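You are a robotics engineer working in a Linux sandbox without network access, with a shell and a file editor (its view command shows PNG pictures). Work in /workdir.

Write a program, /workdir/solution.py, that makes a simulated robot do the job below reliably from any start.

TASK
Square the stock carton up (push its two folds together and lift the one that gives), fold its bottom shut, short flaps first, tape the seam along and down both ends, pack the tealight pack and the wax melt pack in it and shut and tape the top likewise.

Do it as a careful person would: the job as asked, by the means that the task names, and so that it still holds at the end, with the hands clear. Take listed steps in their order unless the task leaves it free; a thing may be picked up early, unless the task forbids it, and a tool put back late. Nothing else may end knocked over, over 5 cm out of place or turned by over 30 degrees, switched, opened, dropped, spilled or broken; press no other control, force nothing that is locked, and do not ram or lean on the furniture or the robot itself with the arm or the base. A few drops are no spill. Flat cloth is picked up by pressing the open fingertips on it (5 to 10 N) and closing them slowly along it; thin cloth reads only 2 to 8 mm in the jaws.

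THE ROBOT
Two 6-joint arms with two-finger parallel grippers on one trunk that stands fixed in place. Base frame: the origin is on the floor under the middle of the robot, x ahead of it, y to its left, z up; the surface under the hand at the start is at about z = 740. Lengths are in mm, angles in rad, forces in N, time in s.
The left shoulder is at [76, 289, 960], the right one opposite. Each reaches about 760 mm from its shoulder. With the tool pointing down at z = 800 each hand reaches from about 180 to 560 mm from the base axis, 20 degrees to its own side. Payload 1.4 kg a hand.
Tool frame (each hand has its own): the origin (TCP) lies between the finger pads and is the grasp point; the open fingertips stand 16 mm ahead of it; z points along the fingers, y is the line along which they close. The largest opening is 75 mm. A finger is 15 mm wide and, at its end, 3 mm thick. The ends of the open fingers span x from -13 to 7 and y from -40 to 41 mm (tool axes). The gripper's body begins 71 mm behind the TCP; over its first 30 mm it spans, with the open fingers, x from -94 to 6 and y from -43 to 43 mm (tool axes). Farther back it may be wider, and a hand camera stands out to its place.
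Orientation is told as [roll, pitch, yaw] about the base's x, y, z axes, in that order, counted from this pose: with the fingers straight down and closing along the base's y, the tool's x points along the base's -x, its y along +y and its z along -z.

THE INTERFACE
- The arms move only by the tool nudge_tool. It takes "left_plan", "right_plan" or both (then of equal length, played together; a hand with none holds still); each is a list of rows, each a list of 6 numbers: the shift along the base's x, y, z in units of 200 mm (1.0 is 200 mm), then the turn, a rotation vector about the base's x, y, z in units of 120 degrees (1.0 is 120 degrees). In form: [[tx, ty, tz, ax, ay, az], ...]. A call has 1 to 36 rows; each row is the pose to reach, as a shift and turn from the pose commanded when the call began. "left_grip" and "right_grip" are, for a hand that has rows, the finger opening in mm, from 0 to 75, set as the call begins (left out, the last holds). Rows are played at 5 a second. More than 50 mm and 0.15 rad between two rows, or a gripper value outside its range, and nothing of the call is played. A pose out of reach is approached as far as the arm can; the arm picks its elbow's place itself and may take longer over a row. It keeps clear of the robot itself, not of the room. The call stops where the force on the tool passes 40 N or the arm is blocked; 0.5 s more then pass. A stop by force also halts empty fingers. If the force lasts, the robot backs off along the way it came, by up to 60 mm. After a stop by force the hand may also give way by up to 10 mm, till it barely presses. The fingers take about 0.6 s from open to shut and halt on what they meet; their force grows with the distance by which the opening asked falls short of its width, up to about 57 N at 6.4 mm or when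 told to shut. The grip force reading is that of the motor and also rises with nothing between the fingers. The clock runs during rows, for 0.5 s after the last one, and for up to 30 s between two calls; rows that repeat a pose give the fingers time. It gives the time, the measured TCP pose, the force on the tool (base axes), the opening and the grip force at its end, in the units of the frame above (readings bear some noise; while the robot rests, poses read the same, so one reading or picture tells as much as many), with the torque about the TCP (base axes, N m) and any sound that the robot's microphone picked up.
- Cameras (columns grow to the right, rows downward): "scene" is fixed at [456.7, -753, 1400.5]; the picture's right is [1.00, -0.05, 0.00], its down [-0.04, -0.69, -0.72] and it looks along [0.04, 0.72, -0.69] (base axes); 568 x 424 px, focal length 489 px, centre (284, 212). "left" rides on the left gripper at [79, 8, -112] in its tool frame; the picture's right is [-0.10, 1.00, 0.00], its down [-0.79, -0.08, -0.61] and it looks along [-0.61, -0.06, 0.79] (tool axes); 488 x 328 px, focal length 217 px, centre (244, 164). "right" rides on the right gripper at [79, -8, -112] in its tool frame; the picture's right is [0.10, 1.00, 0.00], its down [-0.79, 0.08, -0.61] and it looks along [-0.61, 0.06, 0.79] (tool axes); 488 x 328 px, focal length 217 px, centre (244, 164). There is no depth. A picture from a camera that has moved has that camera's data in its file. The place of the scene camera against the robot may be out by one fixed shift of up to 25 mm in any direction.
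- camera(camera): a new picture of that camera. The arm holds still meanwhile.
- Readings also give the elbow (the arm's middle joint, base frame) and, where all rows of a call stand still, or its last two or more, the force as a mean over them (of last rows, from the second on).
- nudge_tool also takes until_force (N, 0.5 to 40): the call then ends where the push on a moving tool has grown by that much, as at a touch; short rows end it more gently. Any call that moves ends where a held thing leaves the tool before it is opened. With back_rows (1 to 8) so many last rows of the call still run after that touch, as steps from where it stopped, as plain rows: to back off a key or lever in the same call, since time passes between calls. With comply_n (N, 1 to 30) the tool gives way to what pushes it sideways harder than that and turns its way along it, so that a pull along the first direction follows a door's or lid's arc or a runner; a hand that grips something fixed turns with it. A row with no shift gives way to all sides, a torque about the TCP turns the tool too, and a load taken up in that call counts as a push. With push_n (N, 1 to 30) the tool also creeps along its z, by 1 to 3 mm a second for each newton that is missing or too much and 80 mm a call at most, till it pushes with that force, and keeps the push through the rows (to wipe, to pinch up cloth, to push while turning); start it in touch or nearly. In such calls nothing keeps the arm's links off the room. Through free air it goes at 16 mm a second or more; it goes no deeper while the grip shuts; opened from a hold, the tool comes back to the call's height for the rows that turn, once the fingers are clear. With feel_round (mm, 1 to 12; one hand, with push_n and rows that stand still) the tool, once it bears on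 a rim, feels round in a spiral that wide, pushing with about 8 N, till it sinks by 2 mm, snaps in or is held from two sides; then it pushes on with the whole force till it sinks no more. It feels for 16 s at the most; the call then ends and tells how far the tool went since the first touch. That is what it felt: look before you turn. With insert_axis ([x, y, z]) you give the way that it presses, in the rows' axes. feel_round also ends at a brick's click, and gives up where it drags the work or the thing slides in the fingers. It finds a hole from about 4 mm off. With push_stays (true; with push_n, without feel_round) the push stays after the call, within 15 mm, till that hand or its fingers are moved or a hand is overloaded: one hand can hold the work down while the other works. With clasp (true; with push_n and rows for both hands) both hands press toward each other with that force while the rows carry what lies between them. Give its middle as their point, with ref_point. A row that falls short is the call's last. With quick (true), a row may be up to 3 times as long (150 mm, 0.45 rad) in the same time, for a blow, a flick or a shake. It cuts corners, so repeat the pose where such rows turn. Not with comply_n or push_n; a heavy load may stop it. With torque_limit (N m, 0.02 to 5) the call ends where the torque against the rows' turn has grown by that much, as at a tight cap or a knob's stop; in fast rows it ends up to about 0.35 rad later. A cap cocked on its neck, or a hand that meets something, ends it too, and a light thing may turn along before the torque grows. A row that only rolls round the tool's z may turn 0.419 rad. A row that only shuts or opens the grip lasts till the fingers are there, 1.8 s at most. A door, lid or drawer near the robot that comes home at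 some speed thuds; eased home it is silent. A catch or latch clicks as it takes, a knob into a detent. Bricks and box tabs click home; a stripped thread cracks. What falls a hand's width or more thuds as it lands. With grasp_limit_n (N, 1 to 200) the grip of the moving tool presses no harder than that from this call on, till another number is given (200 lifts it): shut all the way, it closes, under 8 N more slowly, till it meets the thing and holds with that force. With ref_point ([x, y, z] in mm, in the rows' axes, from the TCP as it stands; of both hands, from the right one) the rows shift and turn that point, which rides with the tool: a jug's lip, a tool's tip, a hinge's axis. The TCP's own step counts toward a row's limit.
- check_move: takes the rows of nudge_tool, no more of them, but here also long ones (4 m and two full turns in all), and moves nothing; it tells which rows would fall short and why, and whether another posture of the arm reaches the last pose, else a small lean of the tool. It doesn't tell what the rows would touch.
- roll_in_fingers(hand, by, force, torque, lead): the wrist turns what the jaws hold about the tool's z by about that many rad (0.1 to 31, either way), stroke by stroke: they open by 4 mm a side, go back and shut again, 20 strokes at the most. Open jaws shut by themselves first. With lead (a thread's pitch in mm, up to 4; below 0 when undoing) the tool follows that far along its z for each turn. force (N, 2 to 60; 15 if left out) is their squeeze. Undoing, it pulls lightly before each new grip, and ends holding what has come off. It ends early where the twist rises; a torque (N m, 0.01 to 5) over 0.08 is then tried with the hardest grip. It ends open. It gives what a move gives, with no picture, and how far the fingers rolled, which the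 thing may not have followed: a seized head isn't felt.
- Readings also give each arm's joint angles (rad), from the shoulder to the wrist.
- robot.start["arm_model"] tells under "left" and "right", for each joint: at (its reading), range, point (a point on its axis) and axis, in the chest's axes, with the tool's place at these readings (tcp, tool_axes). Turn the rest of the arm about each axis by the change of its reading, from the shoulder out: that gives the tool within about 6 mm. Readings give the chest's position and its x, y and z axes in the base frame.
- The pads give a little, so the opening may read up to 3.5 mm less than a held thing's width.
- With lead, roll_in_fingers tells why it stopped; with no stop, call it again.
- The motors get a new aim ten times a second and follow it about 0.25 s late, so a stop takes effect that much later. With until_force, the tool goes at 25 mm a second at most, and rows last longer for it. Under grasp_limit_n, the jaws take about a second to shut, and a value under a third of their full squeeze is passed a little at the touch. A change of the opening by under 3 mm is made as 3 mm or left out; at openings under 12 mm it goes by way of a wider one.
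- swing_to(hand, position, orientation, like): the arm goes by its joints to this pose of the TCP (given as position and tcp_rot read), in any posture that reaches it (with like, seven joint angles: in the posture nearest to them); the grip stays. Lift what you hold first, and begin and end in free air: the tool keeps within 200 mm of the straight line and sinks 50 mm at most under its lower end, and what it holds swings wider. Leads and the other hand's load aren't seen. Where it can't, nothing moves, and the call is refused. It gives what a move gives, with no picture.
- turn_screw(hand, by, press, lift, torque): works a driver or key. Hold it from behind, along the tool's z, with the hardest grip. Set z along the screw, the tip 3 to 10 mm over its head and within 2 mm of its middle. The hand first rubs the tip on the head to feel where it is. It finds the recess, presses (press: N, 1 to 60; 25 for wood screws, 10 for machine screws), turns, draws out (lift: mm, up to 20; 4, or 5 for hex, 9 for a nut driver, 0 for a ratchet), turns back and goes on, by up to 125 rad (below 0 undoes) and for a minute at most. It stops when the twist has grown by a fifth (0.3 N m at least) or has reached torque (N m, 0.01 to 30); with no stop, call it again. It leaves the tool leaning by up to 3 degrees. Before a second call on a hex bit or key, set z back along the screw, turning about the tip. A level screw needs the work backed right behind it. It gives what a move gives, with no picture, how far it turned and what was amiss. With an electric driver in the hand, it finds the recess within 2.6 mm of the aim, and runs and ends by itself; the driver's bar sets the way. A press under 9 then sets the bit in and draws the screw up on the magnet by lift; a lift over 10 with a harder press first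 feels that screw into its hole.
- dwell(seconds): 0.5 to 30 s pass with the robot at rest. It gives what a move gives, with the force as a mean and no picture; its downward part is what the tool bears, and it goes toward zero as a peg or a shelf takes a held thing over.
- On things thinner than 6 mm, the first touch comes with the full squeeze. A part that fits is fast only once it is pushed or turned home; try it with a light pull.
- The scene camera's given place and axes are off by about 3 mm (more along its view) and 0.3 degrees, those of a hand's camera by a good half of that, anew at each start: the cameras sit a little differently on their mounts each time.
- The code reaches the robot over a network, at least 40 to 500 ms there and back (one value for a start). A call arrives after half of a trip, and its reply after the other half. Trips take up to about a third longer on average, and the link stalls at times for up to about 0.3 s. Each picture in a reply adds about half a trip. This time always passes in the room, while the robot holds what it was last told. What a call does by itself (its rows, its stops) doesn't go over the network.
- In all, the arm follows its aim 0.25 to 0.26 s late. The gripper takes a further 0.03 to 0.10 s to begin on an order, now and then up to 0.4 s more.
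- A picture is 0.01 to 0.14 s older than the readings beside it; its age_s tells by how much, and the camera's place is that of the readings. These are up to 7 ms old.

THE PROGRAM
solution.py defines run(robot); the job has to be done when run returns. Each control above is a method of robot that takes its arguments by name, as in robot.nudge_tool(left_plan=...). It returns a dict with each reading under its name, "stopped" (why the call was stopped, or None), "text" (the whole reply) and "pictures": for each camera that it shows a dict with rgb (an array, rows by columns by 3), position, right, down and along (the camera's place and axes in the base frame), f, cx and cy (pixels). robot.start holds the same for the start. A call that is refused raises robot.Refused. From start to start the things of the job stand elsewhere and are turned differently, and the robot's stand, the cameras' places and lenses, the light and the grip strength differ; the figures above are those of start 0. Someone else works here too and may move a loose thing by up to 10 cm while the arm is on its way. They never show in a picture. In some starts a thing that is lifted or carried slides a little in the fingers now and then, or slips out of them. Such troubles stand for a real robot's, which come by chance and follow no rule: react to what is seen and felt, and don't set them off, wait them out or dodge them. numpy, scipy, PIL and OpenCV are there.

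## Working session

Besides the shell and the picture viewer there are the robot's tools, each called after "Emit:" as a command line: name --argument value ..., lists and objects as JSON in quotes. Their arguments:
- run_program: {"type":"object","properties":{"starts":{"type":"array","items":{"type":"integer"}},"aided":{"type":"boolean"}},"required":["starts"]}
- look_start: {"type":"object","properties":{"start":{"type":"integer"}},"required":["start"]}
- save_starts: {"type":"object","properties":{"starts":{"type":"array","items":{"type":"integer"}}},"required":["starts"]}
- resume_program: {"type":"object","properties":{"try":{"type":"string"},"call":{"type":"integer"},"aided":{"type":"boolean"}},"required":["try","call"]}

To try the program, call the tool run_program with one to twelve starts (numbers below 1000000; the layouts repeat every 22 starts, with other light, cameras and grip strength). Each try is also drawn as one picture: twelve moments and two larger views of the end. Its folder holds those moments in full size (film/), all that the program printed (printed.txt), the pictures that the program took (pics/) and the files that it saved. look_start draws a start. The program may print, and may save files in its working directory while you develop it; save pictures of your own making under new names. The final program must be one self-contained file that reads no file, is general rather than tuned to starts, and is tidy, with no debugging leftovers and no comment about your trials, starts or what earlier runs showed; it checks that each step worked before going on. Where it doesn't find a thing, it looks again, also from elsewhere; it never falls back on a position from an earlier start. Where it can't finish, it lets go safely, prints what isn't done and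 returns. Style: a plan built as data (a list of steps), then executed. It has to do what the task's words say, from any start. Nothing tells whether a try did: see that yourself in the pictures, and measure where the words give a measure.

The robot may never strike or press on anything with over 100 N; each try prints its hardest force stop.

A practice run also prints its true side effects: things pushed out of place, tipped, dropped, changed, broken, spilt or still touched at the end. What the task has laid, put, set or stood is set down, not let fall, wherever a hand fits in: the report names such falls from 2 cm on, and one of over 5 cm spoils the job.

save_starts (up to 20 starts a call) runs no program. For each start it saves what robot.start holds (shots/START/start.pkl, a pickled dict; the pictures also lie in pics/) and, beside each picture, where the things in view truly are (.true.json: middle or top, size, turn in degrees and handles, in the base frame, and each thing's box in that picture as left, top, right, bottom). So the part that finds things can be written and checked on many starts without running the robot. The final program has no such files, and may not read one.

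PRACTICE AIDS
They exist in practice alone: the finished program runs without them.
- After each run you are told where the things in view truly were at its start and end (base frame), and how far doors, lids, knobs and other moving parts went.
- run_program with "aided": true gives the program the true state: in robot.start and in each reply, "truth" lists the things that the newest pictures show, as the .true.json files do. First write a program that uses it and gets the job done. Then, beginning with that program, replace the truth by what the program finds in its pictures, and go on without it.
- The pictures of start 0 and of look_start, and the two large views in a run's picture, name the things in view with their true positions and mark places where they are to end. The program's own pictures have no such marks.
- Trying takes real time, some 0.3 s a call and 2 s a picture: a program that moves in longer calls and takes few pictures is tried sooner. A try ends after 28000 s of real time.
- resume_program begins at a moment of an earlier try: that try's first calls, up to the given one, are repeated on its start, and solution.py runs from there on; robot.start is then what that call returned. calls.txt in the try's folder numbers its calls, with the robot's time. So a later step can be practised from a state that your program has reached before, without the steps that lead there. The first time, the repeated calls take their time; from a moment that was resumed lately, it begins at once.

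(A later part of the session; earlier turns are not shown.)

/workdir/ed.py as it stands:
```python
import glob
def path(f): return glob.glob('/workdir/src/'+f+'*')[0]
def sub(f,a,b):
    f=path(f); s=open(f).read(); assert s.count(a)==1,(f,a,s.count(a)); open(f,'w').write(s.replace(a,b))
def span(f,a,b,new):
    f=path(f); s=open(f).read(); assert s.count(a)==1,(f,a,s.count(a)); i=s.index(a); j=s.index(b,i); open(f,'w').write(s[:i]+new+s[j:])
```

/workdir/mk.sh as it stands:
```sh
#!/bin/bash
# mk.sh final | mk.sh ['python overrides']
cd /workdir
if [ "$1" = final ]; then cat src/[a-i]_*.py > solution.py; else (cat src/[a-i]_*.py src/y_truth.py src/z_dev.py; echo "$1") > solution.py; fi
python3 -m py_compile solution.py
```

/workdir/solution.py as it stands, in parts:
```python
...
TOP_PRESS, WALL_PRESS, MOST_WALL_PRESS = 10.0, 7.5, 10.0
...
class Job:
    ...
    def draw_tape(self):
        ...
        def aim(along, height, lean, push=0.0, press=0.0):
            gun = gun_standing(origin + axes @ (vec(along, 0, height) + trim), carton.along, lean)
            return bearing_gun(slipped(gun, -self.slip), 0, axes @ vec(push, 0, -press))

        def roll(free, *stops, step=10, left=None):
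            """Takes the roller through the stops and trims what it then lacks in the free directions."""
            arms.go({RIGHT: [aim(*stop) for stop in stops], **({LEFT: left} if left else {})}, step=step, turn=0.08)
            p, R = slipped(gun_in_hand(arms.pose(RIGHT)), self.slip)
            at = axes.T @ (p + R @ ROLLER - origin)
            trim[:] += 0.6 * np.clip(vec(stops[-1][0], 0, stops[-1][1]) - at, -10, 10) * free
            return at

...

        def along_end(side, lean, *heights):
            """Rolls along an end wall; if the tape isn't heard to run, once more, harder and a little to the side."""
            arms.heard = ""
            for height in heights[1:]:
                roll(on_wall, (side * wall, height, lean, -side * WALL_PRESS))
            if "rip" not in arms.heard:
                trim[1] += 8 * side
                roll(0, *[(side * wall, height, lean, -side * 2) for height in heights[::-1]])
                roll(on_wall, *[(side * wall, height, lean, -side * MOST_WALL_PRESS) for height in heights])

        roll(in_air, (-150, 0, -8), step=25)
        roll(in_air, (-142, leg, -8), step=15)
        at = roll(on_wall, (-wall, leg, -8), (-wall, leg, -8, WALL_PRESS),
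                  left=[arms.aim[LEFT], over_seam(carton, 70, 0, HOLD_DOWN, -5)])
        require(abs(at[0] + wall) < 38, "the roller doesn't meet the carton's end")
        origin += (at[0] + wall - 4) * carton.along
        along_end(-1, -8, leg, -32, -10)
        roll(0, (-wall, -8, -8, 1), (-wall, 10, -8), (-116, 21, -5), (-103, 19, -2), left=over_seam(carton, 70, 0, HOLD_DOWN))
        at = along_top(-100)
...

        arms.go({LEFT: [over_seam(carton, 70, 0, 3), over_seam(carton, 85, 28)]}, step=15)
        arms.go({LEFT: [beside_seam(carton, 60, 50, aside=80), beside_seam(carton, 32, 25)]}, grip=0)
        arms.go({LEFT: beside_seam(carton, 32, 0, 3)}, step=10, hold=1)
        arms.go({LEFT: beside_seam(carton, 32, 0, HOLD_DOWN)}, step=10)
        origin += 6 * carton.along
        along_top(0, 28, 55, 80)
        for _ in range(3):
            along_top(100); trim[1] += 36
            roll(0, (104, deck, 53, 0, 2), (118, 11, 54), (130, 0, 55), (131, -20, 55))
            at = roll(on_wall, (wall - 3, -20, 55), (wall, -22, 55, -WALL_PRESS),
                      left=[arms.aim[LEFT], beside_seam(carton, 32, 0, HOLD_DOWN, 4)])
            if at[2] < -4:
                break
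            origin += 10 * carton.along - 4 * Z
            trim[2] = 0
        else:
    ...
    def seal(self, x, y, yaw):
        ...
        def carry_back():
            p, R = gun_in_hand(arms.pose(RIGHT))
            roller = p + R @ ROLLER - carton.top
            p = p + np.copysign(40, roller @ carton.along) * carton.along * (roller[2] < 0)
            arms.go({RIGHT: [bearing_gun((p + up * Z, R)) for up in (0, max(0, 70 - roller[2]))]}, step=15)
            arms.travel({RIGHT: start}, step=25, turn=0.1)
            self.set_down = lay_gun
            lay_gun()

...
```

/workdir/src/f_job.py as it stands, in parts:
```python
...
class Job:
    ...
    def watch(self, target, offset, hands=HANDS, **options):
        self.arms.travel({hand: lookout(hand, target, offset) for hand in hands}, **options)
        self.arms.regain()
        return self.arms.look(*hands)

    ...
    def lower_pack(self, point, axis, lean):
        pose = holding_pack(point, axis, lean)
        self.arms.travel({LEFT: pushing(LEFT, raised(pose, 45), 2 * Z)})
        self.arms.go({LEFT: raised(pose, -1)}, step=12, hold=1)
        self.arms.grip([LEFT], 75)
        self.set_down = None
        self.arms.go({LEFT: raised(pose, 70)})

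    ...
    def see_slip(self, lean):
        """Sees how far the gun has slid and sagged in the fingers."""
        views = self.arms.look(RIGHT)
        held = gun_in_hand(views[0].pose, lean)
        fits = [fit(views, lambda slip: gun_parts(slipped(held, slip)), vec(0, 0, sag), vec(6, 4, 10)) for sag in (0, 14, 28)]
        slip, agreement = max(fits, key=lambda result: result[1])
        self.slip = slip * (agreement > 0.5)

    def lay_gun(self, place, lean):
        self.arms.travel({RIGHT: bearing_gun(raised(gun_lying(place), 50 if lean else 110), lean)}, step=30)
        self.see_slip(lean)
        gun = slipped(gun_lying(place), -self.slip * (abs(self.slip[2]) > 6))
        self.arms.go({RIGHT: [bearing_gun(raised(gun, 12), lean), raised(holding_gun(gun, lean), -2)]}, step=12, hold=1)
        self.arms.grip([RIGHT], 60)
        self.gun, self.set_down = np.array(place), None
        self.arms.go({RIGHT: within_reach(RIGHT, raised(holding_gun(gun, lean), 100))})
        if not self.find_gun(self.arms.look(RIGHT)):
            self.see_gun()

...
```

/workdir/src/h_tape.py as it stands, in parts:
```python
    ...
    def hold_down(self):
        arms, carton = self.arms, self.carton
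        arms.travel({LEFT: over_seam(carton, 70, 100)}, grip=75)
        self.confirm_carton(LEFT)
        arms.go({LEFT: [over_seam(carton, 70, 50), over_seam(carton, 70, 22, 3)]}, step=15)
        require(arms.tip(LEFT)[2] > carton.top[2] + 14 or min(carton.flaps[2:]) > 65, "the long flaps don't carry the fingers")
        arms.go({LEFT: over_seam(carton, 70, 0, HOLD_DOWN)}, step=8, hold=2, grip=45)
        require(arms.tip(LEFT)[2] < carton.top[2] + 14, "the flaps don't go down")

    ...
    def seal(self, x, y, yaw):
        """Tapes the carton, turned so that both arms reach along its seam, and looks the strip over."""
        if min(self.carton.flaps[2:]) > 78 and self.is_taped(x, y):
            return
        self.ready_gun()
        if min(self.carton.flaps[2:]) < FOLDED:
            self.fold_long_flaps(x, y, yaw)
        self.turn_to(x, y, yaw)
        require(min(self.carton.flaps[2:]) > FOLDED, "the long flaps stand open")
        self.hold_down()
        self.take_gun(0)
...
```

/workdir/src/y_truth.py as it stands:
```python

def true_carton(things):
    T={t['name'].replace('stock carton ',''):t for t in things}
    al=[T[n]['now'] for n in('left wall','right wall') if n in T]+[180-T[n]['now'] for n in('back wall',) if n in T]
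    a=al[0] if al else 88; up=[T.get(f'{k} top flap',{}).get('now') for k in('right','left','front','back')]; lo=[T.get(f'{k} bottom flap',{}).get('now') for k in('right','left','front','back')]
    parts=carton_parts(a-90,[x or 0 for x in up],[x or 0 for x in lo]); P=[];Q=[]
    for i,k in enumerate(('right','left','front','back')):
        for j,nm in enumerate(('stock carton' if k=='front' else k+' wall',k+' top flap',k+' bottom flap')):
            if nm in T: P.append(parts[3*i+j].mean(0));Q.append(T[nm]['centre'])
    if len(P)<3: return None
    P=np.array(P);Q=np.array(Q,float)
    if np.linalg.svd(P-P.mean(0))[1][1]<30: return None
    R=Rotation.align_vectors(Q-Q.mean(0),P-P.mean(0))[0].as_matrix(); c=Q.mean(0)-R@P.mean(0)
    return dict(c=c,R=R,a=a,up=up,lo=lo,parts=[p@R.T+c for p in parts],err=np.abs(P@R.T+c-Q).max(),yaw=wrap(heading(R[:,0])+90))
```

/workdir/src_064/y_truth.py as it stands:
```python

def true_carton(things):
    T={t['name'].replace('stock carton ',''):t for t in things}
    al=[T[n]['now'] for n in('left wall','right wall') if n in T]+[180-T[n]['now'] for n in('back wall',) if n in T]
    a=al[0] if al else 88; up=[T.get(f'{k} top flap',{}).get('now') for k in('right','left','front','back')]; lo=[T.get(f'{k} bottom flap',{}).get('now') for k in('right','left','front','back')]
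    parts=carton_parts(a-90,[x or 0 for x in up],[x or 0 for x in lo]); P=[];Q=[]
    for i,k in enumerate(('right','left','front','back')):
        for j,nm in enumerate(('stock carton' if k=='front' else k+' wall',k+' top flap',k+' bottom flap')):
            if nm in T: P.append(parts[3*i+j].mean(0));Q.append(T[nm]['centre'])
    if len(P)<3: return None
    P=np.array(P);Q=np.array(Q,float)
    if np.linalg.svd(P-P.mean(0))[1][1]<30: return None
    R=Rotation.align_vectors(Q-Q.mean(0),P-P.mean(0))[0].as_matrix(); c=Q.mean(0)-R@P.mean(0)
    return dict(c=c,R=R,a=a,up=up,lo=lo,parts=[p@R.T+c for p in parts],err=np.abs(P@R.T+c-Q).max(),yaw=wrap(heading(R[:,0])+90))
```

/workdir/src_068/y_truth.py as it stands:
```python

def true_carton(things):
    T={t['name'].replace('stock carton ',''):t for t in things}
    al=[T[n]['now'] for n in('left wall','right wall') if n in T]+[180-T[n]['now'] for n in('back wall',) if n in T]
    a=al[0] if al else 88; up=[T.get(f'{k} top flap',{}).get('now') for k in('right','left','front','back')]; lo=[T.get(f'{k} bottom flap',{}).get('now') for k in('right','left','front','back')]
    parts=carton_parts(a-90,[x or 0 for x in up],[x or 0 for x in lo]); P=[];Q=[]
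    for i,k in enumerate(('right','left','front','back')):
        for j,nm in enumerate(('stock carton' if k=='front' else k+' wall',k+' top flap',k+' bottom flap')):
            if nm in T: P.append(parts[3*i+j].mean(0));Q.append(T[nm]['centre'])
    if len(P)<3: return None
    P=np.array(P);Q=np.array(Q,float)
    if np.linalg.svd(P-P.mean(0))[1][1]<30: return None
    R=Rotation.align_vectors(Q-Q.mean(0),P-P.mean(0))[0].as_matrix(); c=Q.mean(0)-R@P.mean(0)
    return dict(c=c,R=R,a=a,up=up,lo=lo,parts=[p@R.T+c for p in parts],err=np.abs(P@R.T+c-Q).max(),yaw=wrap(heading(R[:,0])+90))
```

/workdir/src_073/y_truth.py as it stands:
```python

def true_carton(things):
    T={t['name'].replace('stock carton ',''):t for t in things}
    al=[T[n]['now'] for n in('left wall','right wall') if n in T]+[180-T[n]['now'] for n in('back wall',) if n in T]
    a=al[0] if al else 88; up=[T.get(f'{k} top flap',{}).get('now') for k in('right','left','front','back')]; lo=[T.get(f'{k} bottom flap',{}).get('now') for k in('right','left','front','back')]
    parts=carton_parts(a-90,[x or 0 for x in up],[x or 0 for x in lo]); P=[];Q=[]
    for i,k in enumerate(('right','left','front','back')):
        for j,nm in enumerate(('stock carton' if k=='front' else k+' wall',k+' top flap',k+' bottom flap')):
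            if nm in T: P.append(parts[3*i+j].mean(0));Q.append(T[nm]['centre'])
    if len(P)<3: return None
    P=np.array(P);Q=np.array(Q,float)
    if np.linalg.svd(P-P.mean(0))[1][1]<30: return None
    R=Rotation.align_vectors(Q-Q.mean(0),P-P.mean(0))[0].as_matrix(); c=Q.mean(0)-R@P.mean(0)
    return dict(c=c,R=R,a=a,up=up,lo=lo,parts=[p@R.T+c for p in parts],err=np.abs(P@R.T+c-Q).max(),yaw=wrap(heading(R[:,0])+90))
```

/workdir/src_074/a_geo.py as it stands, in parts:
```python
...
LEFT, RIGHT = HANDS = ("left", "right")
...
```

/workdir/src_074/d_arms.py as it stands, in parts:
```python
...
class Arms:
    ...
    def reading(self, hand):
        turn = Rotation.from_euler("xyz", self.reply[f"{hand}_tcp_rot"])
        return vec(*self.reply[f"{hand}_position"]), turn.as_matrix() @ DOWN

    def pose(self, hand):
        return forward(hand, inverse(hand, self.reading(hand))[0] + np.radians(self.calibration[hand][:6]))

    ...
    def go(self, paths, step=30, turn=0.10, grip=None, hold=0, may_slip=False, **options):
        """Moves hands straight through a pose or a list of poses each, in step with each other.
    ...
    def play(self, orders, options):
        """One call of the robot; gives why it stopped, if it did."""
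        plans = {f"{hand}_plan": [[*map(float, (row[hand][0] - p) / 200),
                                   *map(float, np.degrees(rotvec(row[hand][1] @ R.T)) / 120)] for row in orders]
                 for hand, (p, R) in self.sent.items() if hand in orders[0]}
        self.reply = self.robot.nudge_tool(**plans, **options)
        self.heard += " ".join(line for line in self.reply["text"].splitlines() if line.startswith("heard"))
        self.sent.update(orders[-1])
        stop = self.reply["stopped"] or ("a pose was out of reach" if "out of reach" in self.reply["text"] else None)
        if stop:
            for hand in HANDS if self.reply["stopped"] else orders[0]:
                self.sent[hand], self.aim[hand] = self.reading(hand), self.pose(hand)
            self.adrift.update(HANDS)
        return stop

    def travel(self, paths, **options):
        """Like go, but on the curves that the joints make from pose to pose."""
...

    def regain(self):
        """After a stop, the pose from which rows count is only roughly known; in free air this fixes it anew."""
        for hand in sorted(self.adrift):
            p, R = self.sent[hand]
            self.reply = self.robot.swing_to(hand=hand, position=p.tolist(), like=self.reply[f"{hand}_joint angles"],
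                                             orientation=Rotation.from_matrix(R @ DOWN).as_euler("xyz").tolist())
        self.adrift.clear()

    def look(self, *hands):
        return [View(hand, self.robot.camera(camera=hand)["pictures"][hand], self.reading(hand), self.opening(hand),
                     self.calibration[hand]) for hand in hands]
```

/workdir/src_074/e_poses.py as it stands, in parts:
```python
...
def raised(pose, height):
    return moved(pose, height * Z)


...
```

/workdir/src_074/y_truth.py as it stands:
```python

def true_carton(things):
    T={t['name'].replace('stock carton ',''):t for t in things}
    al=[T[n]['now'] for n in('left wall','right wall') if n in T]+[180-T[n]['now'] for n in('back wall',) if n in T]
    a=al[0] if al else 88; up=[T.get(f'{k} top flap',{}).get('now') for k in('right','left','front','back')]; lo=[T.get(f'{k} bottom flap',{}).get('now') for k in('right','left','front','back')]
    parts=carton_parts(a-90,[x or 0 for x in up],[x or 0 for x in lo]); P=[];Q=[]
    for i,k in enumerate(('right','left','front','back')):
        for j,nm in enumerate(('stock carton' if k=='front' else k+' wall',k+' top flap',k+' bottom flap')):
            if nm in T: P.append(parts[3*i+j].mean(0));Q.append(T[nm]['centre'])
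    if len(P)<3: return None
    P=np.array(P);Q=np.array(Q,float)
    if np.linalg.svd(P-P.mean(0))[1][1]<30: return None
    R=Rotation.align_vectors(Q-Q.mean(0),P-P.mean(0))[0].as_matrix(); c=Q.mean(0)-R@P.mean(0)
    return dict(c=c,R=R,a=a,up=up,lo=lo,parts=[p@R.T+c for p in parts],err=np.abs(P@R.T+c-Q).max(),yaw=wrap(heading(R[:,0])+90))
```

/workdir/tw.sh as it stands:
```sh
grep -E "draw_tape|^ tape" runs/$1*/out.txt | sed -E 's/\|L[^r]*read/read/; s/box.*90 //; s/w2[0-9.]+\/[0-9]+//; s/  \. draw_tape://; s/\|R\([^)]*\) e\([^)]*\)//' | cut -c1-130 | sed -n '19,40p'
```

```bash
cd /workdir && tail -22 runs/081_start121/out.txt | cut -c1-260; grep -n "def within_reach" -A16 src/e_poses.py; grep -n "^def room" -A5 src/*.py; grep -n "^LIMITS" -A2 src/a_geo.py
```

```text
  . draw_tape:1551 c368 t756 |R(331,93,1019) e(12,5,54) F(2,-2,7) w21.8/53 read(77,-4,9)46 true(89,-9,10)45 tilt90 box(487,-29)53 a88 95/90/90/90 heard: rip
  . draw_tape:1553 c369 t757 |R(299,115,1004) e(10,3,46) F(0,-5,6) w21.8/53 read(98,-4,9)53 true(108,-11,10)52 tilt90 box(487,-29)53 a88 95/90/90/90 heard: rip
  . draw_tape:1554 c370 t762 |R(284,175,973) e(-2,-0,-34) F(-0,1,-0) w21.8/53 read(140,43,-18)54 true(152,30,-22)53 tilt91 box(487,-29)53 a88 95/90/90/90 
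  . draw_tape:1555 c371 t764 |R(302,158,962) e(-24,18,-32) F(-3,5,-3) w21.8/52 |L(487,56,844) e(44,-34,101) F(5,-1,21) w0.0/37 read(109,27,-22)57 true(129,23,-27)55 tilt89 box(487,-29)53 a88 95/90/90/90 
  . draw_tape:1563 c372 t765 |R(301,157,950) e(-25,18,-24) F(-4,5,-1) w21.8/53 read(110,28,-34)57 true(128,22,-39)55 tilt90 box(487,-29)53 a88 95/90/90/90 
  . draw_tape:1563 c373 t766 |R(301,157,928) e(-25,17,-24) F(-4,4,-1) w21.8/53 read(110,29,-56)57 true(128,22,-60)55 tilt90 box(487,-29)53 a88 95/90/90/90 
  . draw_tape:1563 c374 t768 |R(300,170,956) e(-5,-0,-37) F(-0,-3,-6) w21.8/53 read(120,40,-29)56 true(133,33,-34)55 tilt90 box(487,-29)53 a88 95/90/90/90 
  . draw_tape:1563 c375 t771 |R(308,164,930) e(-34,29,-18) F(-7,4,1) w21.8/52 read(107,37,-53)57 true(129,31,-59)55 tilt91 box(487,-29)53 a88 95/90/90/90 
  . draw_tape:1566 c376 t772 |R(324,151,941) e(-13,6,-36) F(0,7,-10) w21.8/53 read(109,37,-63)49 true(129,32,-69)46 tilt90 box(487,-29)53 a88 95/90/90/90 
  . draw_tape:1566 c377 t774 |R(340,141,957) e(-15,7,-40) F(-1,6,-8) w21.8/53 read(109,39,-61)42 true(129,33,-66)40 tilt90 box(487,-29)53 a88 95/90/90/90 heard: snap
  . draw_tape:1569 c378 t776 |R(322,155,998) e(0,0,0) F(-1,-0,-7) w21.8/53 |L(489,55,846) e(0,0,0) F(-0,3,20) w0.0/38 read(170,48,-39)30 true(191,35,-44)27 tilt90 box(487,-29)53 a88 95/90/90/90 brushed out of reach right hand out of reach, approached as far as
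PRINT Could not tape the top: a pose was out of reach
  . carry_back:1597 c379 t777 |R(322,155,998) e(0,0,0) F(-0,0,-7) w21.8/53 read(170,48,-39)30 true(191,35,-44)27 tilt90 brushed out of reach right hand out of reach, approached as far as the arm can: row 1 (row 1: the arm would meet the other arm; short by 28.
  . back_off:1620 c380 t778 |L(489,52,852) e(0,0,0) F(4,2,22) w13.1/0 brushed out of reach left hand out of reach, approached as far as the arm can: row 1 (row 1: the arm would meet the other arm; short by 5.0 mm and 0.017 rad)
  . carry_back:1597 c381 t779 |R(322,155,998) e(0,0,0) F(-2,0,-7) w21.8/53 read(170,48,-39)30 true(190,35,-43)28 tilt90 brushed out of reach right hand out of reach, approached as far as the arm can: row 1 (row 1: the arm would meet the other arm; short by 28.
  . back_off:1620 c382 t781 |L(488,50,857) e(0,0,0) F(3,2,23) w26.2/0 brushed out of reach left hand out of reach, approached as far as the arm can: row 1 (row 1: the arm would meet the other arm; short by 5.0 mm and 0.017 rad)
  . carry_back:1597 c383 t782 |R(322,155,998) e(0,0,0) F(-0,-0,-7) w21.8/53 read(170,48,-39)30 true(191,35,-44)27 tilt90 brushed out of reach right hand out of reach, approached as far as the arm can: row 1 (row 1: the arm would meet the other arm; short by 27
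  . back_off:1620 c384 t783 |L(488,47,862) e(0,0,0) F(1,2,23) w39.4/0 brushed out of reach left hand out of reach, approached as far as the arm can: row 1 (row 1: the arm would meet the other arm; short by 5.0 mm and 0.017 rad)
  . carry_back:1597 c385 t784 |R(322,155,998) e(0,0,0) F(-1,0,-7) w21.8/53 read(170,48,-39)30 true(191,35,-44)27 tilt90 brushed out of reach right hand out of reach, approached as far as the arm can: row 1 (row 1: the arm would meet the other arm; short by 27.
  . back_off:1620 c386 t785 |L(487,45,868) e(0,0,0) F(0,1,24) w52.2/0 brushed out of reach left hand out of reach, approached as far as the arm can: row 1 (row 1: the arm would meet the other arm; short by 5.0 mm and 0.017 rad)
PRINT Not done: tape the top
== end call 386 real 214
src/a_geo.py:143:def room(hand, *poses):
src/a_geo.py-144-    return min(inverse(hand, pose)[1] for pose in poses)
src/a_geo.py-145-
src/a_geo.py-146-
src/a_geo.py-147-def first_in_reach(hand, poses, margin=0.06):
src/a_geo.py-148-    return next((pose for pose in poses if room(hand, pose) > margin), None)
98:LIMITS = np.array([[-2.583, 3.019], [-1.536, 2.059], [0.035, 3.054],
99-                   [-1.536, 1.536], [0.035, 3.107], [-2.059, 2.059]])
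100-SHOULDER, UPPER_ARM, FOREARM, ELBOW_BEND, WRIST = 20.0, 264.0, 252.2, 0.2403, 73.9
```

```bash
cd /workdir && python3 - <<'E'
from ed import *
span('h','        def along_end(side, lean, *heights):','        roll(in_air, (-150, 0, -8), step=25)','''        def along_end(side, lean, *heights):
            """Rolls along an end wall; while the tape isn't heard to run, again, harder and a little to either side."""
            arms.heard, middle = "", trim[1]
            for height in heights[1:]:
                roll(on_wall, (side * wall, height, lean, -side * WALL_PRESS))
            for aside in (10, -10):
                if "rip" not in arms.heard:
                    trim[1] = middle + aside
                    roll(0, *[(side * wall, height, lean, -side * 2) for height in heights[::-1]])
                    roll(on_wall, *[(side * wall, height, lean, -side * MOST_WALL_PRESS) for height in heights])
            trim[1] = middle

''')
sub('h','''            p = p + np.copysign(40, roller @ carton.along) * carton.along * (roller[2] < 0)
''','''            p = p + (np.copysign(30, roller @ carton.along) * carton.along - 25 * carton.away) * (roller[2] < 0)
''')
span('d','''        stop = self.reply["stopped"] or (''','''        return stop

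    def travel''','''        short = [hand for hand in HANDS if f"{hand} hand out of reach" in self.reply["text"]]
        stop = self.reply["stopped"] or ("a pose was out of reach" if short else None)
        if stop:
            for hand in HANDS if self.reply["stopped"] else short:
                self.sent[hand], self.aim[hand] = self.reading(hand), self.pose(hand)
            self.adrift.update(HANDS)
''')
E
grep -n "def play" -A18 src/d_arms.py | tail -11; grep -rhoE ".{25}out of reach.{30}" runs/*/out.txt runs/*/printed.txt | sed -E 's/[0-9]+/N/g' | cut -c13- | sort | uniq -c | sort -rn | head -8
./mk.sh "TRUST_TAPE=True;RESUME=('074_start121',16);LAST=16" && sed -i 's/^            along_top(100)$/            along_top(100); trim[1] -= 7/' solution.py
```

```text
109-        short = [hand for hand in HANDS if f"{hand} hand out of reach" in self.reply["text"]]
110-        stop = self.reply["stopped"] or ("a pose was out of reach" if short else None)
111-        if stop:
112-            for hand in HANDS if self.reply["stopped"] else short:
113-                self.sent[hand], self.aim[hand] = self.reading(hand), self.pose(hand)
114-            self.adrift.update(HANDS)
115-        return stop
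116-
117-    def travel(self, paths, **options):
118-        """Like go, but on the curves that the joints make from pose to pose."""
119-        def curve(hand, path):
      4 /N brushed out of reach left hand out of reach, appro
      4  brushed out of reach right hand out of reach, appr
      3 brushed out of reach right hand out of reach, appr
      3 N brushed out of reach right hand out of reach, appr
      2 N left hand out of reach, approached as far as the arm
      1 ft hand out of reach, approached as far as the arm
      1 brushed out of reach left hand out of reach, appro
      1 N brushed out of reach left hand out of reach, appro
```

Emit:
resume_program --try "074_start121" --call 338 --aided true

```text
start 121: the program ran to its end; ended at 833 s after 66 calls; force stops 0; side effects: none; picture: runs/082_start121/film.png
truly, at the start (base frame, mm): stock carton middle [535.0, -157.0, 742.0], turned -113.0 degrees; tealight pack middle [363.0, 115.0, 760.0], turned 99.0 degrees; stock carton inside top [494.0, -140.0, 823.0], turned -113.0 degrees; wax melt pack middle [600.0, 87.0, 758.0], turned -24.0 degrees; stock carton back bottom flap middle [389.0, -269.0, 751.0], turned to 0.0 degrees (shut 90.0, open 0.0); stock carton right bottom flap middle [381.0, -299.0, 745.0], turned to -0.0 degrees (shut 90.0, open 0.0); stock carton front bottom flap middle [451.0, -122.0, 742.0], turned to 0.0 degrees (shut 90.0, open 0.0); stock carton left bottom flap middle [466.0, -96.0, 748.0], turned to 0.0 degrees (shut 90.0, open 0.0); stock carton back wall middle [473.0, -305.0, 751.0], turned to 178.0 degrees (shut 90.0, open 0.0); stock carton right wall middle [462.0, -333.0, 745.0], turned to 2.0 degrees (shut 90.0, open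 0.0); stock carton left wall middle [547.0, -129.0, 748.0], turned to 2.0 degrees (shut 90.0, open 0.0); stock carton back top flap middle [558.0, -340.0, 751.0], turned to 0.0 degrees (shut 90.0, open 0.0); stock carton right top flap middle [542.0, -366.0, 745.0], turned to -0.0 degrees (shut 90.0, open 0.0); stock carton front top flap middle [619.0, -192.0, 742.0], turned to 0.0 degrees (shut 90.0, open 0.0); stock carton left top flap middle [627.0, -163.0, 748.0], turned to 0.0 degrees (shut 90.0, open 0.0)
truly, at the end (base frame, mm): stock carton middle [555.0, -37.0, 792.0], turned -95.0 degrees; stock carton right top flap middle [465.0, -104.0, 836.0], turned to 95.1 degrees (shut 90.0, open 0.0); stock carton right wall middle [463.0, -144.0, 792.0], turned to 87.6 degrees (shut 90.0, open 0.0); blue tape gun middle [408.0, -510.0, 769.0], turned 47.0 degrees; stock carton back top flap middle [432.0, -33.0, 843.0], turned to 90.3 degrees (shut 90.0, open 0.0); stock carton left wall middle [482.0, 78.0, 792.0], turned to 87.6 degrees (shut 90.0, open 0.0); stock carton left top flap middle [481.0, 38.0, 839.0], turned to 90.0 degrees (shut 90.0, open 0.0); stock carton back wall middle [391.0, -29.0, 792.0], turned to 92.4 degrees (shut 90.0, open 0.0); stock carton front top flap middle [514.0, -33.0, 843.0], turned to 90.3 degrees (shut 90.0, open 0.0)
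truly, parts that move: stock carton back bottom flap turns from 90 (shut) to 0 (open) degrees: 0 at the start, 0 to 0 on the way, 0 at the end; stock carton right bottom flap turns from 90 (shut) to 0 (open) degrees: -0 at the start, -0 to 89.8 on the way, 89.7 at the end; stock carton front bottom flap turns from 90 (shut) to 0 (open) degrees: 0 at the start, 0 to 0 on the way, 0 at the end; stock carton left bottom flap turns from 90 (shut) to 0 (open) degrees: 0 at the start, 0 to 0 on the way, 0 at the end; stock carton back wall turns from 90 (shut) to 0 (open) degrees: 178 at the start, 92.4 to 178 on the way, 92.4 at the end; stock carton right wall turns from 90 (shut) to 0 (open) degrees: 2 at the start, 2 to 87.6 on the way, 87.6 at the end; stock carton left wall turns from 90 (shut) to 0 (open) degrees: 2 at the start, 2 to 87.6 on the way, 87.6 at the end; stock carton back top flap turns from 90 (shut) to 0 (open) degrees: 0 at the start, 0 to 90.4 on the way, 90.3 at the end
```

```bash
cd /workdir && ./tw.sh 082; sed -i 's/trim\[1\] -= 7/trim[1] += 33/' solution.py
```

```text
1556 c368 t756  F(-0,-4,9)  read(99,1,9)53 true(108,-11,11)52 tilt90 heard: rip
1557 c369 t760  F(1,2,-3)  read(141,4,-18)54 true(153,-13,-22)53 tilt91 
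1558 c370 t762  F(-4,3,-2)  read(110,-13,-21)58 true(126,-21,-25)56 tilt89 
1566 c371 t764  F(-4,4,1)  read(110,-11,-36)57 true(126,-19,-40)56 tilt90 
1566 c372 t765  F(-4,3,-0)  read(110,-10,-55)57 true(125,-20,-59)56 tilt90 
1566 c373 t767  F(0,1,-10)  read(120,5,-29)56 true(132,-7,-33)55 tilt90 
1566 c374 t770  F(-7,3,0)  read(108,-1,-54)58 true(129,-11,-61)54 tilt91 heard: rip, rip, snap, rip
1569 c375 t771  F(-2,5,-8)  read(109,-7,-60)48 true(126,-19,-65)46 tilt91 
1569 c376 t773  F(-1,7,-10)  read(109,-8,-62)42 true(128,-18,-67)40 tilt90 heard: snap
1572 c377 t776  F(-1,2,-8)  read(174,3,37)12 true(196,-13,35)10 tilt91 
1574 c378 t781 read(174,3,37)12 true(196,-13,35)10 tilt91 
 tape [1.0, 1.0, 1.0] []
```

Emit:
resume_program --try "074_start121" --call 338 --aided true

```text
start 121: the program ran to its end; ended at 859 s after 85 calls; force stops 0; side effects: none; picture: runs/083_start121/film.png
truly, at the start (base frame, mm): stock carton middle [535.0, -157.0, 742.0], turned -113.0 degrees; tealight pack middle [363.0, 115.0, 760.0], turned 99.0 degrees; stock carton inside top [494.0, -140.0, 823.0], turned -113.0 degrees; wax melt pack middle [600.0, 87.0, 758.0], turned -24.0 degrees; stock carton back bottom flap middle [389.0, -269.0, 751.0], turned to 0.0 degrees (shut 90.0, open 0.0); stock carton right bottom flap middle [381.0, -299.0, 745.0], turned to -0.0 degrees (shut 90.0, open 0.0); stock carton front bottom flap middle [451.0, -122.0, 742.0], turned to 0.0 degrees (shut 90.0, open 0.0); stock carton left bottom flap middle [466.0, -96.0, 748.0], turned to 0.0 degrees (shut 90.0, open 0.0); stock carton back wall middle [473.0, -305.0, 751.0], turned to 178.0 degrees (shut 90.0, open 0.0); stock carton right wall middle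 [462.0, -333.0, 745.0], turned to 2.0 degrees (shut 90.0, open 0.0); stock carton left wall middle [547.0, -129.0, 748.0], turned to 2.0 degrees (shut 90.0, open 0.0); stock carton back top flap middle [558.0, -340.0, 751.0], turned to 0.0 degrees (shut 90.0, open 0.0); stock carton right top flap middle [542.0, -366.0, 745.0], turned to -0.0 degrees (shut 90.0, open 0.0); stock carton front top flap middle [619.0, -192.0, 742.0], turned to 0.0 degrees (shut 90.0, open 0.0); stock carton left top flap middle [627.0, -163.0, 748.0], turned to 0.0 degrees (shut 90.0, open 0.0)
truly, at the end (base frame, mm): stock carton middle [551.0, -37.0, 792.0], turned -96.0 degrees; stock carton right top flap middle [461.0, -103.0, 836.0], turned to 95.1 degrees (shut 90.0, open 0.0); stock carton right wall middle [458.0, -143.0, 792.0], turned to 87.6 degrees (shut 90.0, open 0.0); blue tape gun middle [422.0, -508.0, 769.0], turned 50.0 degrees; stock carton back top flap middle [428.0, -31.0, 843.0], turned to 90.2 degrees (shut 90.0, open 0.0); stock carton left wall middle [481.0, 79.0, 792.0], turned to 87.6 degrees (shut 90.0, open 0.0); stock carton left top flap middle [478.0, 39.0, 839.0], turned to 90.0 degrees (shut 90.0, open 0.0); stock carton back wall middle [388.0, -27.0, 792.0], turned to 92.4 degrees (shut 90.0, open 0.0); stock carton front top flap middle [511.0, -33.0, 843.0], turned to 90.3 degrees (shut 90.0, open 0.0)
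truly, parts that move: stock carton back bottom flap turns from 90 (shut) to 0 (open) degrees: 0 at the start, 0 to 0 on the way, 0 at the end; stock carton right bottom flap turns from 90 (shut) to 0 (open) degrees: -0 at the start, -0 to 89.8 on the way, 89.7 at the end; stock carton front bottom flap turns from 90 (shut) to 0 (open) degrees: 0 at the start, 0 to 0 on the way, 0 at the end; stock carton left bottom flap turns from 90 (shut) to 0 (open) degrees: 0 at the start, 0 to 0 on the way, 0 at the end; stock carton back wall turns from 90 (shut) to 0 (open) degrees: 178 at the start, 92.4 to 178 on the way, 92.4 at the end; stock carton right wall turns from 90 (shut) to 0 (open) degrees: 2 at the start, 2 to 87.6 on the way, 87.6 at the end; stock carton left wall turns from 90 (shut) to 0 (open) degrees: 2 at the start, 2 to 87.6 on the way, 87.6 at the end; stock carton back top flap turns from 90 (shut) to 0 (open) degrees: 0 at the start, 0 to 90.4 on the way, 90.2 at the end
Could not tape the top: a pose was out of reach
Could not tape the top: the long flaps don't carry the fingers
```

```bash
cd /workdir && ./tw.sh 083
```

```text
1556 c368 t757  F(0,-5,6)  read(98,-0,10)53 true(108,-11,10)52 tilt90 heard: rip
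1557 c369 t761  F(1,0,-1)  read(143,42,-18)54 true(155,26,-22)53 tilt91 
1558 c370 t763  F(-5,4,-0)  read(110,26,-21)57 true(128,18,-25)56 tilt89 
1566 c371 t764  F(-4,3,-1)  read(110,29,-36)57 true(129,20,-42)55 tilt90 
1566 c372 t765  F(-4,2,0)  read(111,29,-56)57 true(128,20,-61)55 tilt90 
1566 c373 t768  F(-0,-1,-6)  read(122,45,-29)56 true(136,33,-35)55 tilt90 
1566 c374 t770  F(-6,4,-0)  read(108,39,-53)58 true(129,30,-60)55 tilt91 
1566 c375 t773  F(2,2,-8)  read(120,21,-35)56 true(133,11,-41)54 tilt89 
1566 c376 t776  F(-6,4,-1)  read(107,16,-58)57 true(128,8,-66)54 tilt90 heard: rip, snap, rip
1569 c377 t777  F(-3,1,-9)  read(109,28,-64)48 true(127,19,-71)46 tilt89 heard: rip
1569 c378 t778  F(-1,6,-7)  read(109,31,-59)42 true(130,20,-64)39 tilt90 heard: snap
1572 c379 t781  F(-1,2,-6)  read(174,40,-34)27 true(196,24,-38)25 tilt90 brushed out of reach right hand out of reach, approached 
 tape [1.0, 1.0, 1.0] []
```

```bash
cd /workdir && sed -n '/PRINT/,$p' runs/083_start121/out.txt | grep -E "^ carton|PRINT|hold_down|carry_back|back_off|lay_gun" | cut -c1-170; sed -n 1,121p src/c_things.py | sed -n '/^def find_carton/,/^def slot_darkness/p'
```

```text
PRINT Could not tape the top: a pose was out of reach
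  . carry_back:1600 c380 t782 |R(320,145,1006) e(0,0,0) F(-2,-1,-8) w21.8/53 read(174,40,-34)27 true(196,24,-38)25 tilt90 brushed out of reach right hand out of reach, ap
  . back_off:1623 c381 t784 |L(493,53,862) e(2,-3,16) F(0,0,1) w15.0/0 
  . back_off:1625 c382 t786 |L(490,99,940) e(-0,-1,-1) F(4,-1,-2) w15.0/0 
  . carry_back:1600 c383 t789 |R(287,150,1158) e(6,8,7) F(1,-1,-5) w21.8/53 read(206,51,119)27 true(227,15,113)24 tilt98 
  . carry_back:1601 c384 t794 |R(677,-142,1155) e(9,5,6) F(-12,-0,-7) w21.8/53 read(-167,33,115)-7 true(-144,11,116)-9 tilt92 
  . lay_gun:1128 c385 t801 |R(391,-556,924) e(-6,2,39) F(-2,3,-5) w21.8/53 
  . lay_gun:1131 c387 t805 |R(383,-559,799) e(-5,1,39) F(0,-1,-2) w21.8/53 
  . lay_gun:1132 c388 t807 |R(385,-555,799) e(-4,5,39) F(-2,2,-1) w59.8/0 
  . lay_gun:1134 c389 t808 |R(392,-559,911) e(3,1,49) F(1,-0,-2) w59.8/0 
  . back_off:1623 c395 t817 |L(494,100,943) e(1,0,3) F(-4,-1,-2) w30.1/0 
  . back_off:1625 c396 t819 |L(493,144,1041) e(0,0,6) F(7,2,2) w30.1/0 
 carton #7 see_ q0.97 (485,-25,794) yaw 55 skew -3 (88,86,90,61) TRUE (487,-29,791) yaw 53 up (-0,-0,100) a 88 top 95/90/90/90 bot -/-/-/-
  . hold_down:1490 c400 t825 |L(419,23,960) e(0,1,-0) F(6,-4,2) w74.6/0 box(487,-29)53 a88 95/90/90/90 
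  . hold_down:1492 c402 t827 |L(407,31,865) e(-0,-0,-1) F(-1,2,2) w74.6/0 box(487,-29)53 a88 95/90/90/90 
PRINT Could not tape the top: the long flaps don't carry the fingers
  . back_off:1623 c403 t828 |L(407,31,865) e(0,0,0) F(-0,1,2) w74.6/0 
  . back_off:1625 c404 t830 |L(381,51,975) e(1,1,2) F(3,-1,-2) w74.6/0 
  . back_off:1623 c405 t832 |R(380,-163,1006) e(-1,0,0) F(4,-0,2) w74.9/0 
 carton #10 see_ q0.96 (486,-24,794) yaw 55 skew -3 (88,85,88,88) TRUE (487,-29,791) yaw 53 up (-0,-0,100) a 88 top 95/90/90/90 bot -/-/-/-
 carton #14 see_ q0.98 (468,-29,794) yaw -4 skew -3 (88,82,90,86) TRUE (470,-32,791) yaw -6 up (-0,0,100) a 88 top 95/90/90/90 bot -/-/-/-
 carton #16 see_ q0.97 (467,-28,794) yaw -4 skew -3 (88,83,92,88) TRUE (470,-32,791) yaw -6 up (-0,0,100) a 88 top 95/90/90/90 bot -/-/-/-
def find_carton(views, expected):
    """The carton as the views show it, and how well it agrees with them."""
    spread = vec(30, 30, 15, 1 if expected.skew > 80 else 8, *[8 if expected.standing else 1] * 4)
    values, agreement = locate(views, expected.model, expected.values, spread)
    if expected.standing:
        values[4:] = read_flaps(views, Carton(values, True, expected.lower))
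        values, agreement = fit(views, expected.model, values, spread, reaches=(12, 8, 4, 4))
    return Carton(values, expected.standing, expected.lower), agreement


def slot_darkness(views, carton):
```

```bash
cd /workdir && python3 - <<'E'
from ed import *
sub('d','''    def regain(self):
''','''    def regain(self, *hands):
''')
sub('d','for hand in sorted(self.adrift):','for hand in sorted(self.adrift.intersection(hands)):')
sub('d','self.adrift.clear()','self.adrift.difference_update(hands)')
sub('f','''        self.arms.regain()
        return self.arms.look(*hands)''','''        self.arms.regain(*hands)
        return self.arms.look(*hands)''')
sub('f','''        self.arms.regain()
        self.arms.calibration''','''        self.arms.regain(*HANDS)
        self.arms.calibration''')
sub('f','''raised(pose, 45), 2 * Z)})
        self.arms.go({LEFT: raised(pose, -1)}''','''raised(pose, 45), 2 * Z)})
        self.arms.regain(LEFT)
        self.arms.go({LEFT: raised(pose, -1)}''')
sub('f','''lean)}, step=30)
        self.see_slip(lean)''','''lean)}, step=30)
        self.arms.regain(RIGHT)
        self.see_slip(lean)''')
sub('h','if min(self.carton.flaps[2:]) > 78 and','if max(self.carton.flaps[2:]) > 80 and')
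sub('h','or min(carton.flaps[2:]) > 65,','or max(carton.flaps[2:]) > 65,')
E
grep -n "regain" src/*.py; sed -n '126,400p' src/g_carton.py
```

```text
src/d_arms.py:140:    def regain(self, *hands):
src/f_job.py:40:        self.arms.regain(*hands)
src/f_job.py:46:        self.arms.regain(*HANDS)
src/f_job.py:176:        self.arms.regain(LEFT)
src/f_job.py:248:        self.arms.regain(RIGHT)
            self.arms.go(each(lambda hand: [tips(hand, 1), tips(hand, 1, gap=22)]), step=12)
            self.arms.go(each(clasping, goal + 110 * Z - 40 * rot(Z, yaw) @ X, yaw, gap=50, outward=32))
            self.see_carton(carton.changed(place=goal, yaw=yaw))
        require(abs(self.carton.yaw - yaw) < 10, "the carton doesn't turn")

    def lay_down(self):
        """Rolls the carton away over its far edge, clasped near its taped end, till its open end faces the robot."""
        carton = self.carton
        if not carton.standing:
            return
        hold = vec(-SIDE_WALL - 58, 0, FLAP_REACH + 10)
        first, last = level(carton.centre) + SIDE_WALL * carton.away, vec(530 - FLAP_REACH, -60, 0)

        def tips(hand, roll, force=CLASP, gap=0.0, height=0.0):
            yaw = carton.yaw * (1 - roll / 90)
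            pivot = first + (last - first) * roll / 90 + (TABLE + height + np.interp(roll, (0, 35, 90), (0, 5, -2))) * Z
            middle = pivot + rot(Z, yaw) @ rot(Y, roll) @ hold
            return clasping(hand, middle, yaw, force, gap, 22 + roll / 7, 0.5 * (force > 0))

        self.clasp(first + TABLE * Z + rot(Z, carton.yaw) @ hold, carton.yaw)
        self.arms.go(each(lambda hand: [tips(hand, roll) for roll in range(10, 91, 10)]), step=10, hold=2)
        self.arms.go(each(lambda hand: [tips(hand, 90, 0), tips(hand, 90, 0, 25), tips(hand, 90, 0, 50, 80)]), step=15)
        self.see_carton(carton.changed(last + FLAP_REACH * X, 0, flaps=OPEN, standing=False, lower=SHUT), carton)
        require(not self.carton.standing, "the carton doesn't lie down")

    # ------------------------------------------------------------ flaps

    def bend_short_flaps(self, hands, angles):
        """Pinches the upright short flaps and bends them about their creases."""
        carton = self.carton

        def pinch(hand, angle, above=0.0):
            hinge = carton.centre + SIDE[hand] * HALF_LONG * carton.along + SHORT_HINGE * Z
            p = hinge + SIDE[hand] * CARD_THICK / 2 * carton.along + (68 + above) * Z
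            R = leaning(hand, carton.along, 0, 35 if angles[0] > 0 else 25)
            return swung((p, R), hinge, rot(carton.away, SIDE[hand] * angle))

        self.arms.go({hand: pinch(hand, 0) for hand in hands}, step=15, hold=1)
        self.arms.grip(hands, 0)
        require(all(self.arms.opening(hand) > 1 for hand in hands), "a flap is not in the fingers")
        self.arms.go({hand: [pinch(hand, angle) for angle in angles] for hand in hands}, may_slip=True)
        self.arms.grip(hands, 40)
        self.arms.go({hand: pinch(hand, angles[-1] * 0.7, 42) for hand in hands})

    def above_short_flap(self, hand):
        point = self.carton.centre + SIDE[hand] * HALF_LONG * self.carton.along + (FLAP_REACH + 45) * Z
        return point, leaning(hand, self.carton.along, 0, 32)

    def push_short_flaps(self, hands, start, most=5.5, radius=None, backed=False):
        """Pushes short flaps in from this angle on; if backed, the right hand pushes as hard against the left one."""
        stages = [(angle, min(most * self.effort, 1 + (angle - start) / 4.5))
                  for angle in (*np.linspace(start, 55, 5), 70, 85, 100, 115)]
        paths = {hand: [at_short_flap(hand, self.carton, *stage, radius=radius) for stage in stages] for hand in hands}
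        if backed:
            paths[RIGHT] = [pushing(RIGHT, self.arms.aim[RIGHT], force * max(cos(angle), 0) * self.carton.along)
                            for angle, force in stages]
        self.arms.go(paths, step=12, hold=1)

    def crease(self, hand, gap=20):
        """Squeezes a short flap toward its wall, far enough for it to spring back to about level."""
        for angle, force, opening in [(130, 3, 55), (150, 2, 35), (185 - gap, 1, gap)]:
            self.arms.go({hand: at_short_flap(hand, self.carton, angle, force, opening=opening)},
                         step=8, hold=2, grip=opening, grasp_limit_n=22)
        require(self.arms.pose(hand)[0][2] < at_short_flap(hand, self.carton, 95)[0][2], "a short flap doesn't go down")

    def leave_short_flap(self, hand):
        carton = self.carton
        self.arms.go({hand: at_short_flap(hand, carton, 122)}, step=10, grip=75, grasp_limit_n=200)
        self.arms.go({hand: [at_short_flap(hand, carton, 90), at_short_flap(hand, carton, 60, gap=15),
                             at_short_flap(hand, carton, 0, gap=20, radius=100)]})

    def fold_bottom_short_flaps(self):
        """The open tube shears at a touch, so the first flap is bent in by a pinch, and then wedges it."""
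        self.turn_to(*FOLDING_PLACE, 0, leeway=2)
        arms, carton = self.arms, self.carton

        def backstop(gap):
            point = on_flap(carton, carton.along, 0, -20, gap)[0]
            return tip_at(point, leaning(LEFT, carton.along, 50, 25))

        arms.travel({LEFT: at_short_flap(LEFT, carton, 0, gap=50, opening=0, radius=105, inward=25),
                     RIGHT: self.above_short_flap(RIGHT)}, grip={LEFT: 0, RIGHT: 45})
        self.confirm_carton()
        arms.go({LEFT: [backstop(40), backstop(6)]})
        if carton.flaps[1] < 20:
            self.bend_short_flaps([RIGHT], (15, 30, 44))
        arms.go({RIGHT: at_short_flap(RIGHT, carton, 10, gap=20, radius=110)})
        arms.go({RIGHT: at_short_flap(RIGHT, carton, 15, gap=15)}, grip=75, hold=1)
        self.push_short_flaps([RIGHT], 18)
        self.crease(RIGHT)
        arms.go({LEFT: [backstop(40), at_short_flap(LEFT, carton, 0, gap=20)]}, grip=75)
        self.push_short_flaps([LEFT], 0, backed=True)
        self.crease(LEFT)
        self.leave_short_flap(RIGHT)
        arms.wait(6)
        self.leave_short_flap(LEFT)
        self.see_carton(carton.changed(flaps=(90, 90, *carton.flaps[2:])))
        require(min(self.carton.flaps[:2]) > 70, "the short flaps are not folded in")

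    def fold_top_short_flaps(self):
        """The packs keep the left flap from being creased, so it is held down till the far flap lies over it."""
        arms, carton = self.arms, self.carton
        arms.travel(each(at_short_flap, carton, -15, gap=25, radius=115), grip=75)
        self.confirm_carton()
        arms.go(each(at_short_flap, carton, -15, gap=20, radius=51))
        self.push_short_flaps(HANDS, -10, most=6.0, radius=51)
        holding = moved(at_short_flap(LEFT, carton, 102, 4), -18 * carton.away)
        arms.go({LEFT: holding}, step=10)
        self.crease(RIGHT, gap=23)
        arms.wait(20)
        self.leave_short_flap(RIGHT)
        arms.travel({RIGHT: raised(at_far_corner(carton, 10, 70), 25)}, grip=55)
        arms.go({RIGHT: [at_far_corner(carton, 0, 55), at_far_corner(carton, 0)]}, step=15, hold=1)
        arms.grip([RIGHT], 0)
        require(arms.opening(RIGHT) > 1, "the far flap is not in the fingers")
        arms.go({RIGHT: [at_far_corner(carton, angle) for angle in (15, 30, 45, 56, 66, 38)]}, step=10, turn=0.08, may_slip=True)
        arms.grip([RIGHT], 30)
        arms.go({RIGHT: at_far_corner(carton, 32, 70), LEFT: raised(holding, 105)}, step=20)
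        self.see_carton(carton.changed(flaps=(88, 90, 0, 32)))
        require(min(self.carton.flaps[:2]) > 70 and self.carton.flaps[3] > 18, "the flaps don't stay folded in")

    def fold_long_flaps(self, *place):
        """One after the other, while the other hand backs the carton, as high up as it can so that it doesn't tip."""
        self.turn_to(*place)
        arms, carton = self.arms, self.carton
        near, far = carton.flaps[2:]
        arms.travel(each(at_long_flap, carton, 0, 100, gap=50), grip=0)
        self.confirm_carton()
        for hand, other, rest, height in ((RIGHT, LEFT, near, 14 if far < 12 else -10), (LEFT, RIGHT, far, -12)):
            def backing(force=0.0, gap=0.0):
                return at_long_flap(other, carton, 0, height, force, gap)

            stages = [(rest, 1)] + [(angle, self.effort * min(force, (angle - rest) / 2.6))
                                    for angle, force in LONG_FOLD if angle > rest]
            arms.go({hand: at_long_flap(hand, carton, rest, 66, gap=18), other: backing(gap=18)})
            arms.go({hand: [at_long_flap(hand, carton, angle, np.interp(angle, (45, 90), (66, 52)), force)
                            for angle, force in stages],
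                     other: [backing(force * cos(angle)) for angle, force in stages]}, step=12, hold=4)
            arms.go({hand: [at_long_flap(hand, carton, 70, 50, gap=10), at_long_flap(hand, carton, 35, 70, gap=35),
                            at_long_flap(hand, carton, 0, 60, gap=30)], other: backing(gap=30)})
        arms.go(each(at_long_flap, carton, 0, 100, gap=60))
        self.see_carton(carton.changed(flaps=(90, 90, 48, 48)))
        require(min(self.carton.flaps[2:]) > FOLDED, "the long flaps are not folded in")

    # ------------------------------------------------------------ packing

    def spread_short_flaps(self):
        self.arms.travel(each(self.above_short_flap), grip=45)
        self.confirm_carton()
        self.bend_short_flaps(HANDS, (-12, -24, -35, -18))
        self.see_carton(self.carton.changed(flaps=(-12, -12, 0, 0)))

    def put_in(self, name, aside):
        """Sets a pack on the carton's floor, this far beyond its middle and toward the left, clear of the right flap."""
        arms, pack = self.arms, self.packs[name]
        arms.travel({RIGHT: resting(RIGHT)})
        self.see_pack(pack)
        if self.carton.beside(pack.centre) < 0:
            return
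        if (pack.centre - self.carton.centre) @ self.carton.along < 190 + 65 * abs(pack.axis @ self.carton.along):
            self.turn_to(PACKING_PLACE[0], -70, 0)
        self.set_aside(pack)
        self.turn_to(*PACKING_PLACE, 0, leeway=2)
        grip_height, off_middle = pack.size[2] - 5, (pack.size[0] - 95) / 3
        point, axis, lean = self.take_pack(pack, TABLE + grip_height, -off_middle)
        require(lean < 15, f"the {pack.name} is not held upright")
        carton, floor, lower_pack = self.carton, TABLE + 2 * CARD_THICK, self.set_down
        lifted = within_reach(LEFT, raised(holding_pack(point, axis, lean), 210))

        def carrying(height, aside=0.0, along=16.0, extra=0.0, weight=2.0):
            p = level(carton.centre) + aside * carton.away + along * carton.along + (floor + grip_height + height) * Z
            pose = swung(holding_pack(p, carton.along, lean - 3 + extra), p, rot(carton.along, -aside / 4 - 2.5))
            return pushing(LEFT, within_reach(LEFT, pose), weight * Z)

        def check_hold():
            seat = vec(off_middle, pack.size[2] / 2 - 5, lean)
            require(pack.sits_at(*arms.look(LEFT), seat), f"the {pack.name} has slid in the fingers")

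        def carry_back():
            arms.go({LEFT: carrying(205, along=10, extra=8)}, step=20)
            arms.travel({LEFT: lifted}, step=30)
            self.set_down = lower_pack
            lower_pack()

        arms.go({LEFT: lifted})
        check_hold()
        self.set_down = carry_back
        arms.travel({LEFT: [carrying(205, along=170, extra=6), carrying(205, along=10, extra=8)]}, step=30)
        check_hold()
        self.confirm_carton(LEFT)
        arms.go({LEFT: [carrying(145, along=-off_middle, extra=5), carrying(95, along=0)]}, step=15)
        for aside in aside * vec(1, 1.2, 1.4):
            arms.go({LEFT: [carrying(66, aside, along=8), carrying(52, aside), carrying(2, aside, weight=0)]}, step=10, hold=1)
            if arms.pose(LEFT)[0][2] < floor + grip_height + 20:
                break
        else:
            raise Trouble(f"the {pack.name} doesn't go down to the carton's floor")
        arms.grip([LEFT], pack.size[1] + 10)
        self.set_down = None
        place = carton.centre + aside * carton.away + (16 + off_middle) * carton.along
        pack.values, pack.floor = vec(*place[:2], heading(carton.along)), floor
        arms.go({LEFT: [carrying(50, aside, weight=0), carrying(60, along=5, weight=0), carrying(120, along=5, weight=0),
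                        carrying(175, along=20, extra=14, weight=0)]}, step=20)
        require(pack.find(arms.look(LEFT)), f"the {pack.name} is not in the carton")
        self.see_carton()
```

```bash
cd /workdir && ./mk.sh 'TRUST_TAPE=False' && cp -r src src_084
```

```text
(no output)
```

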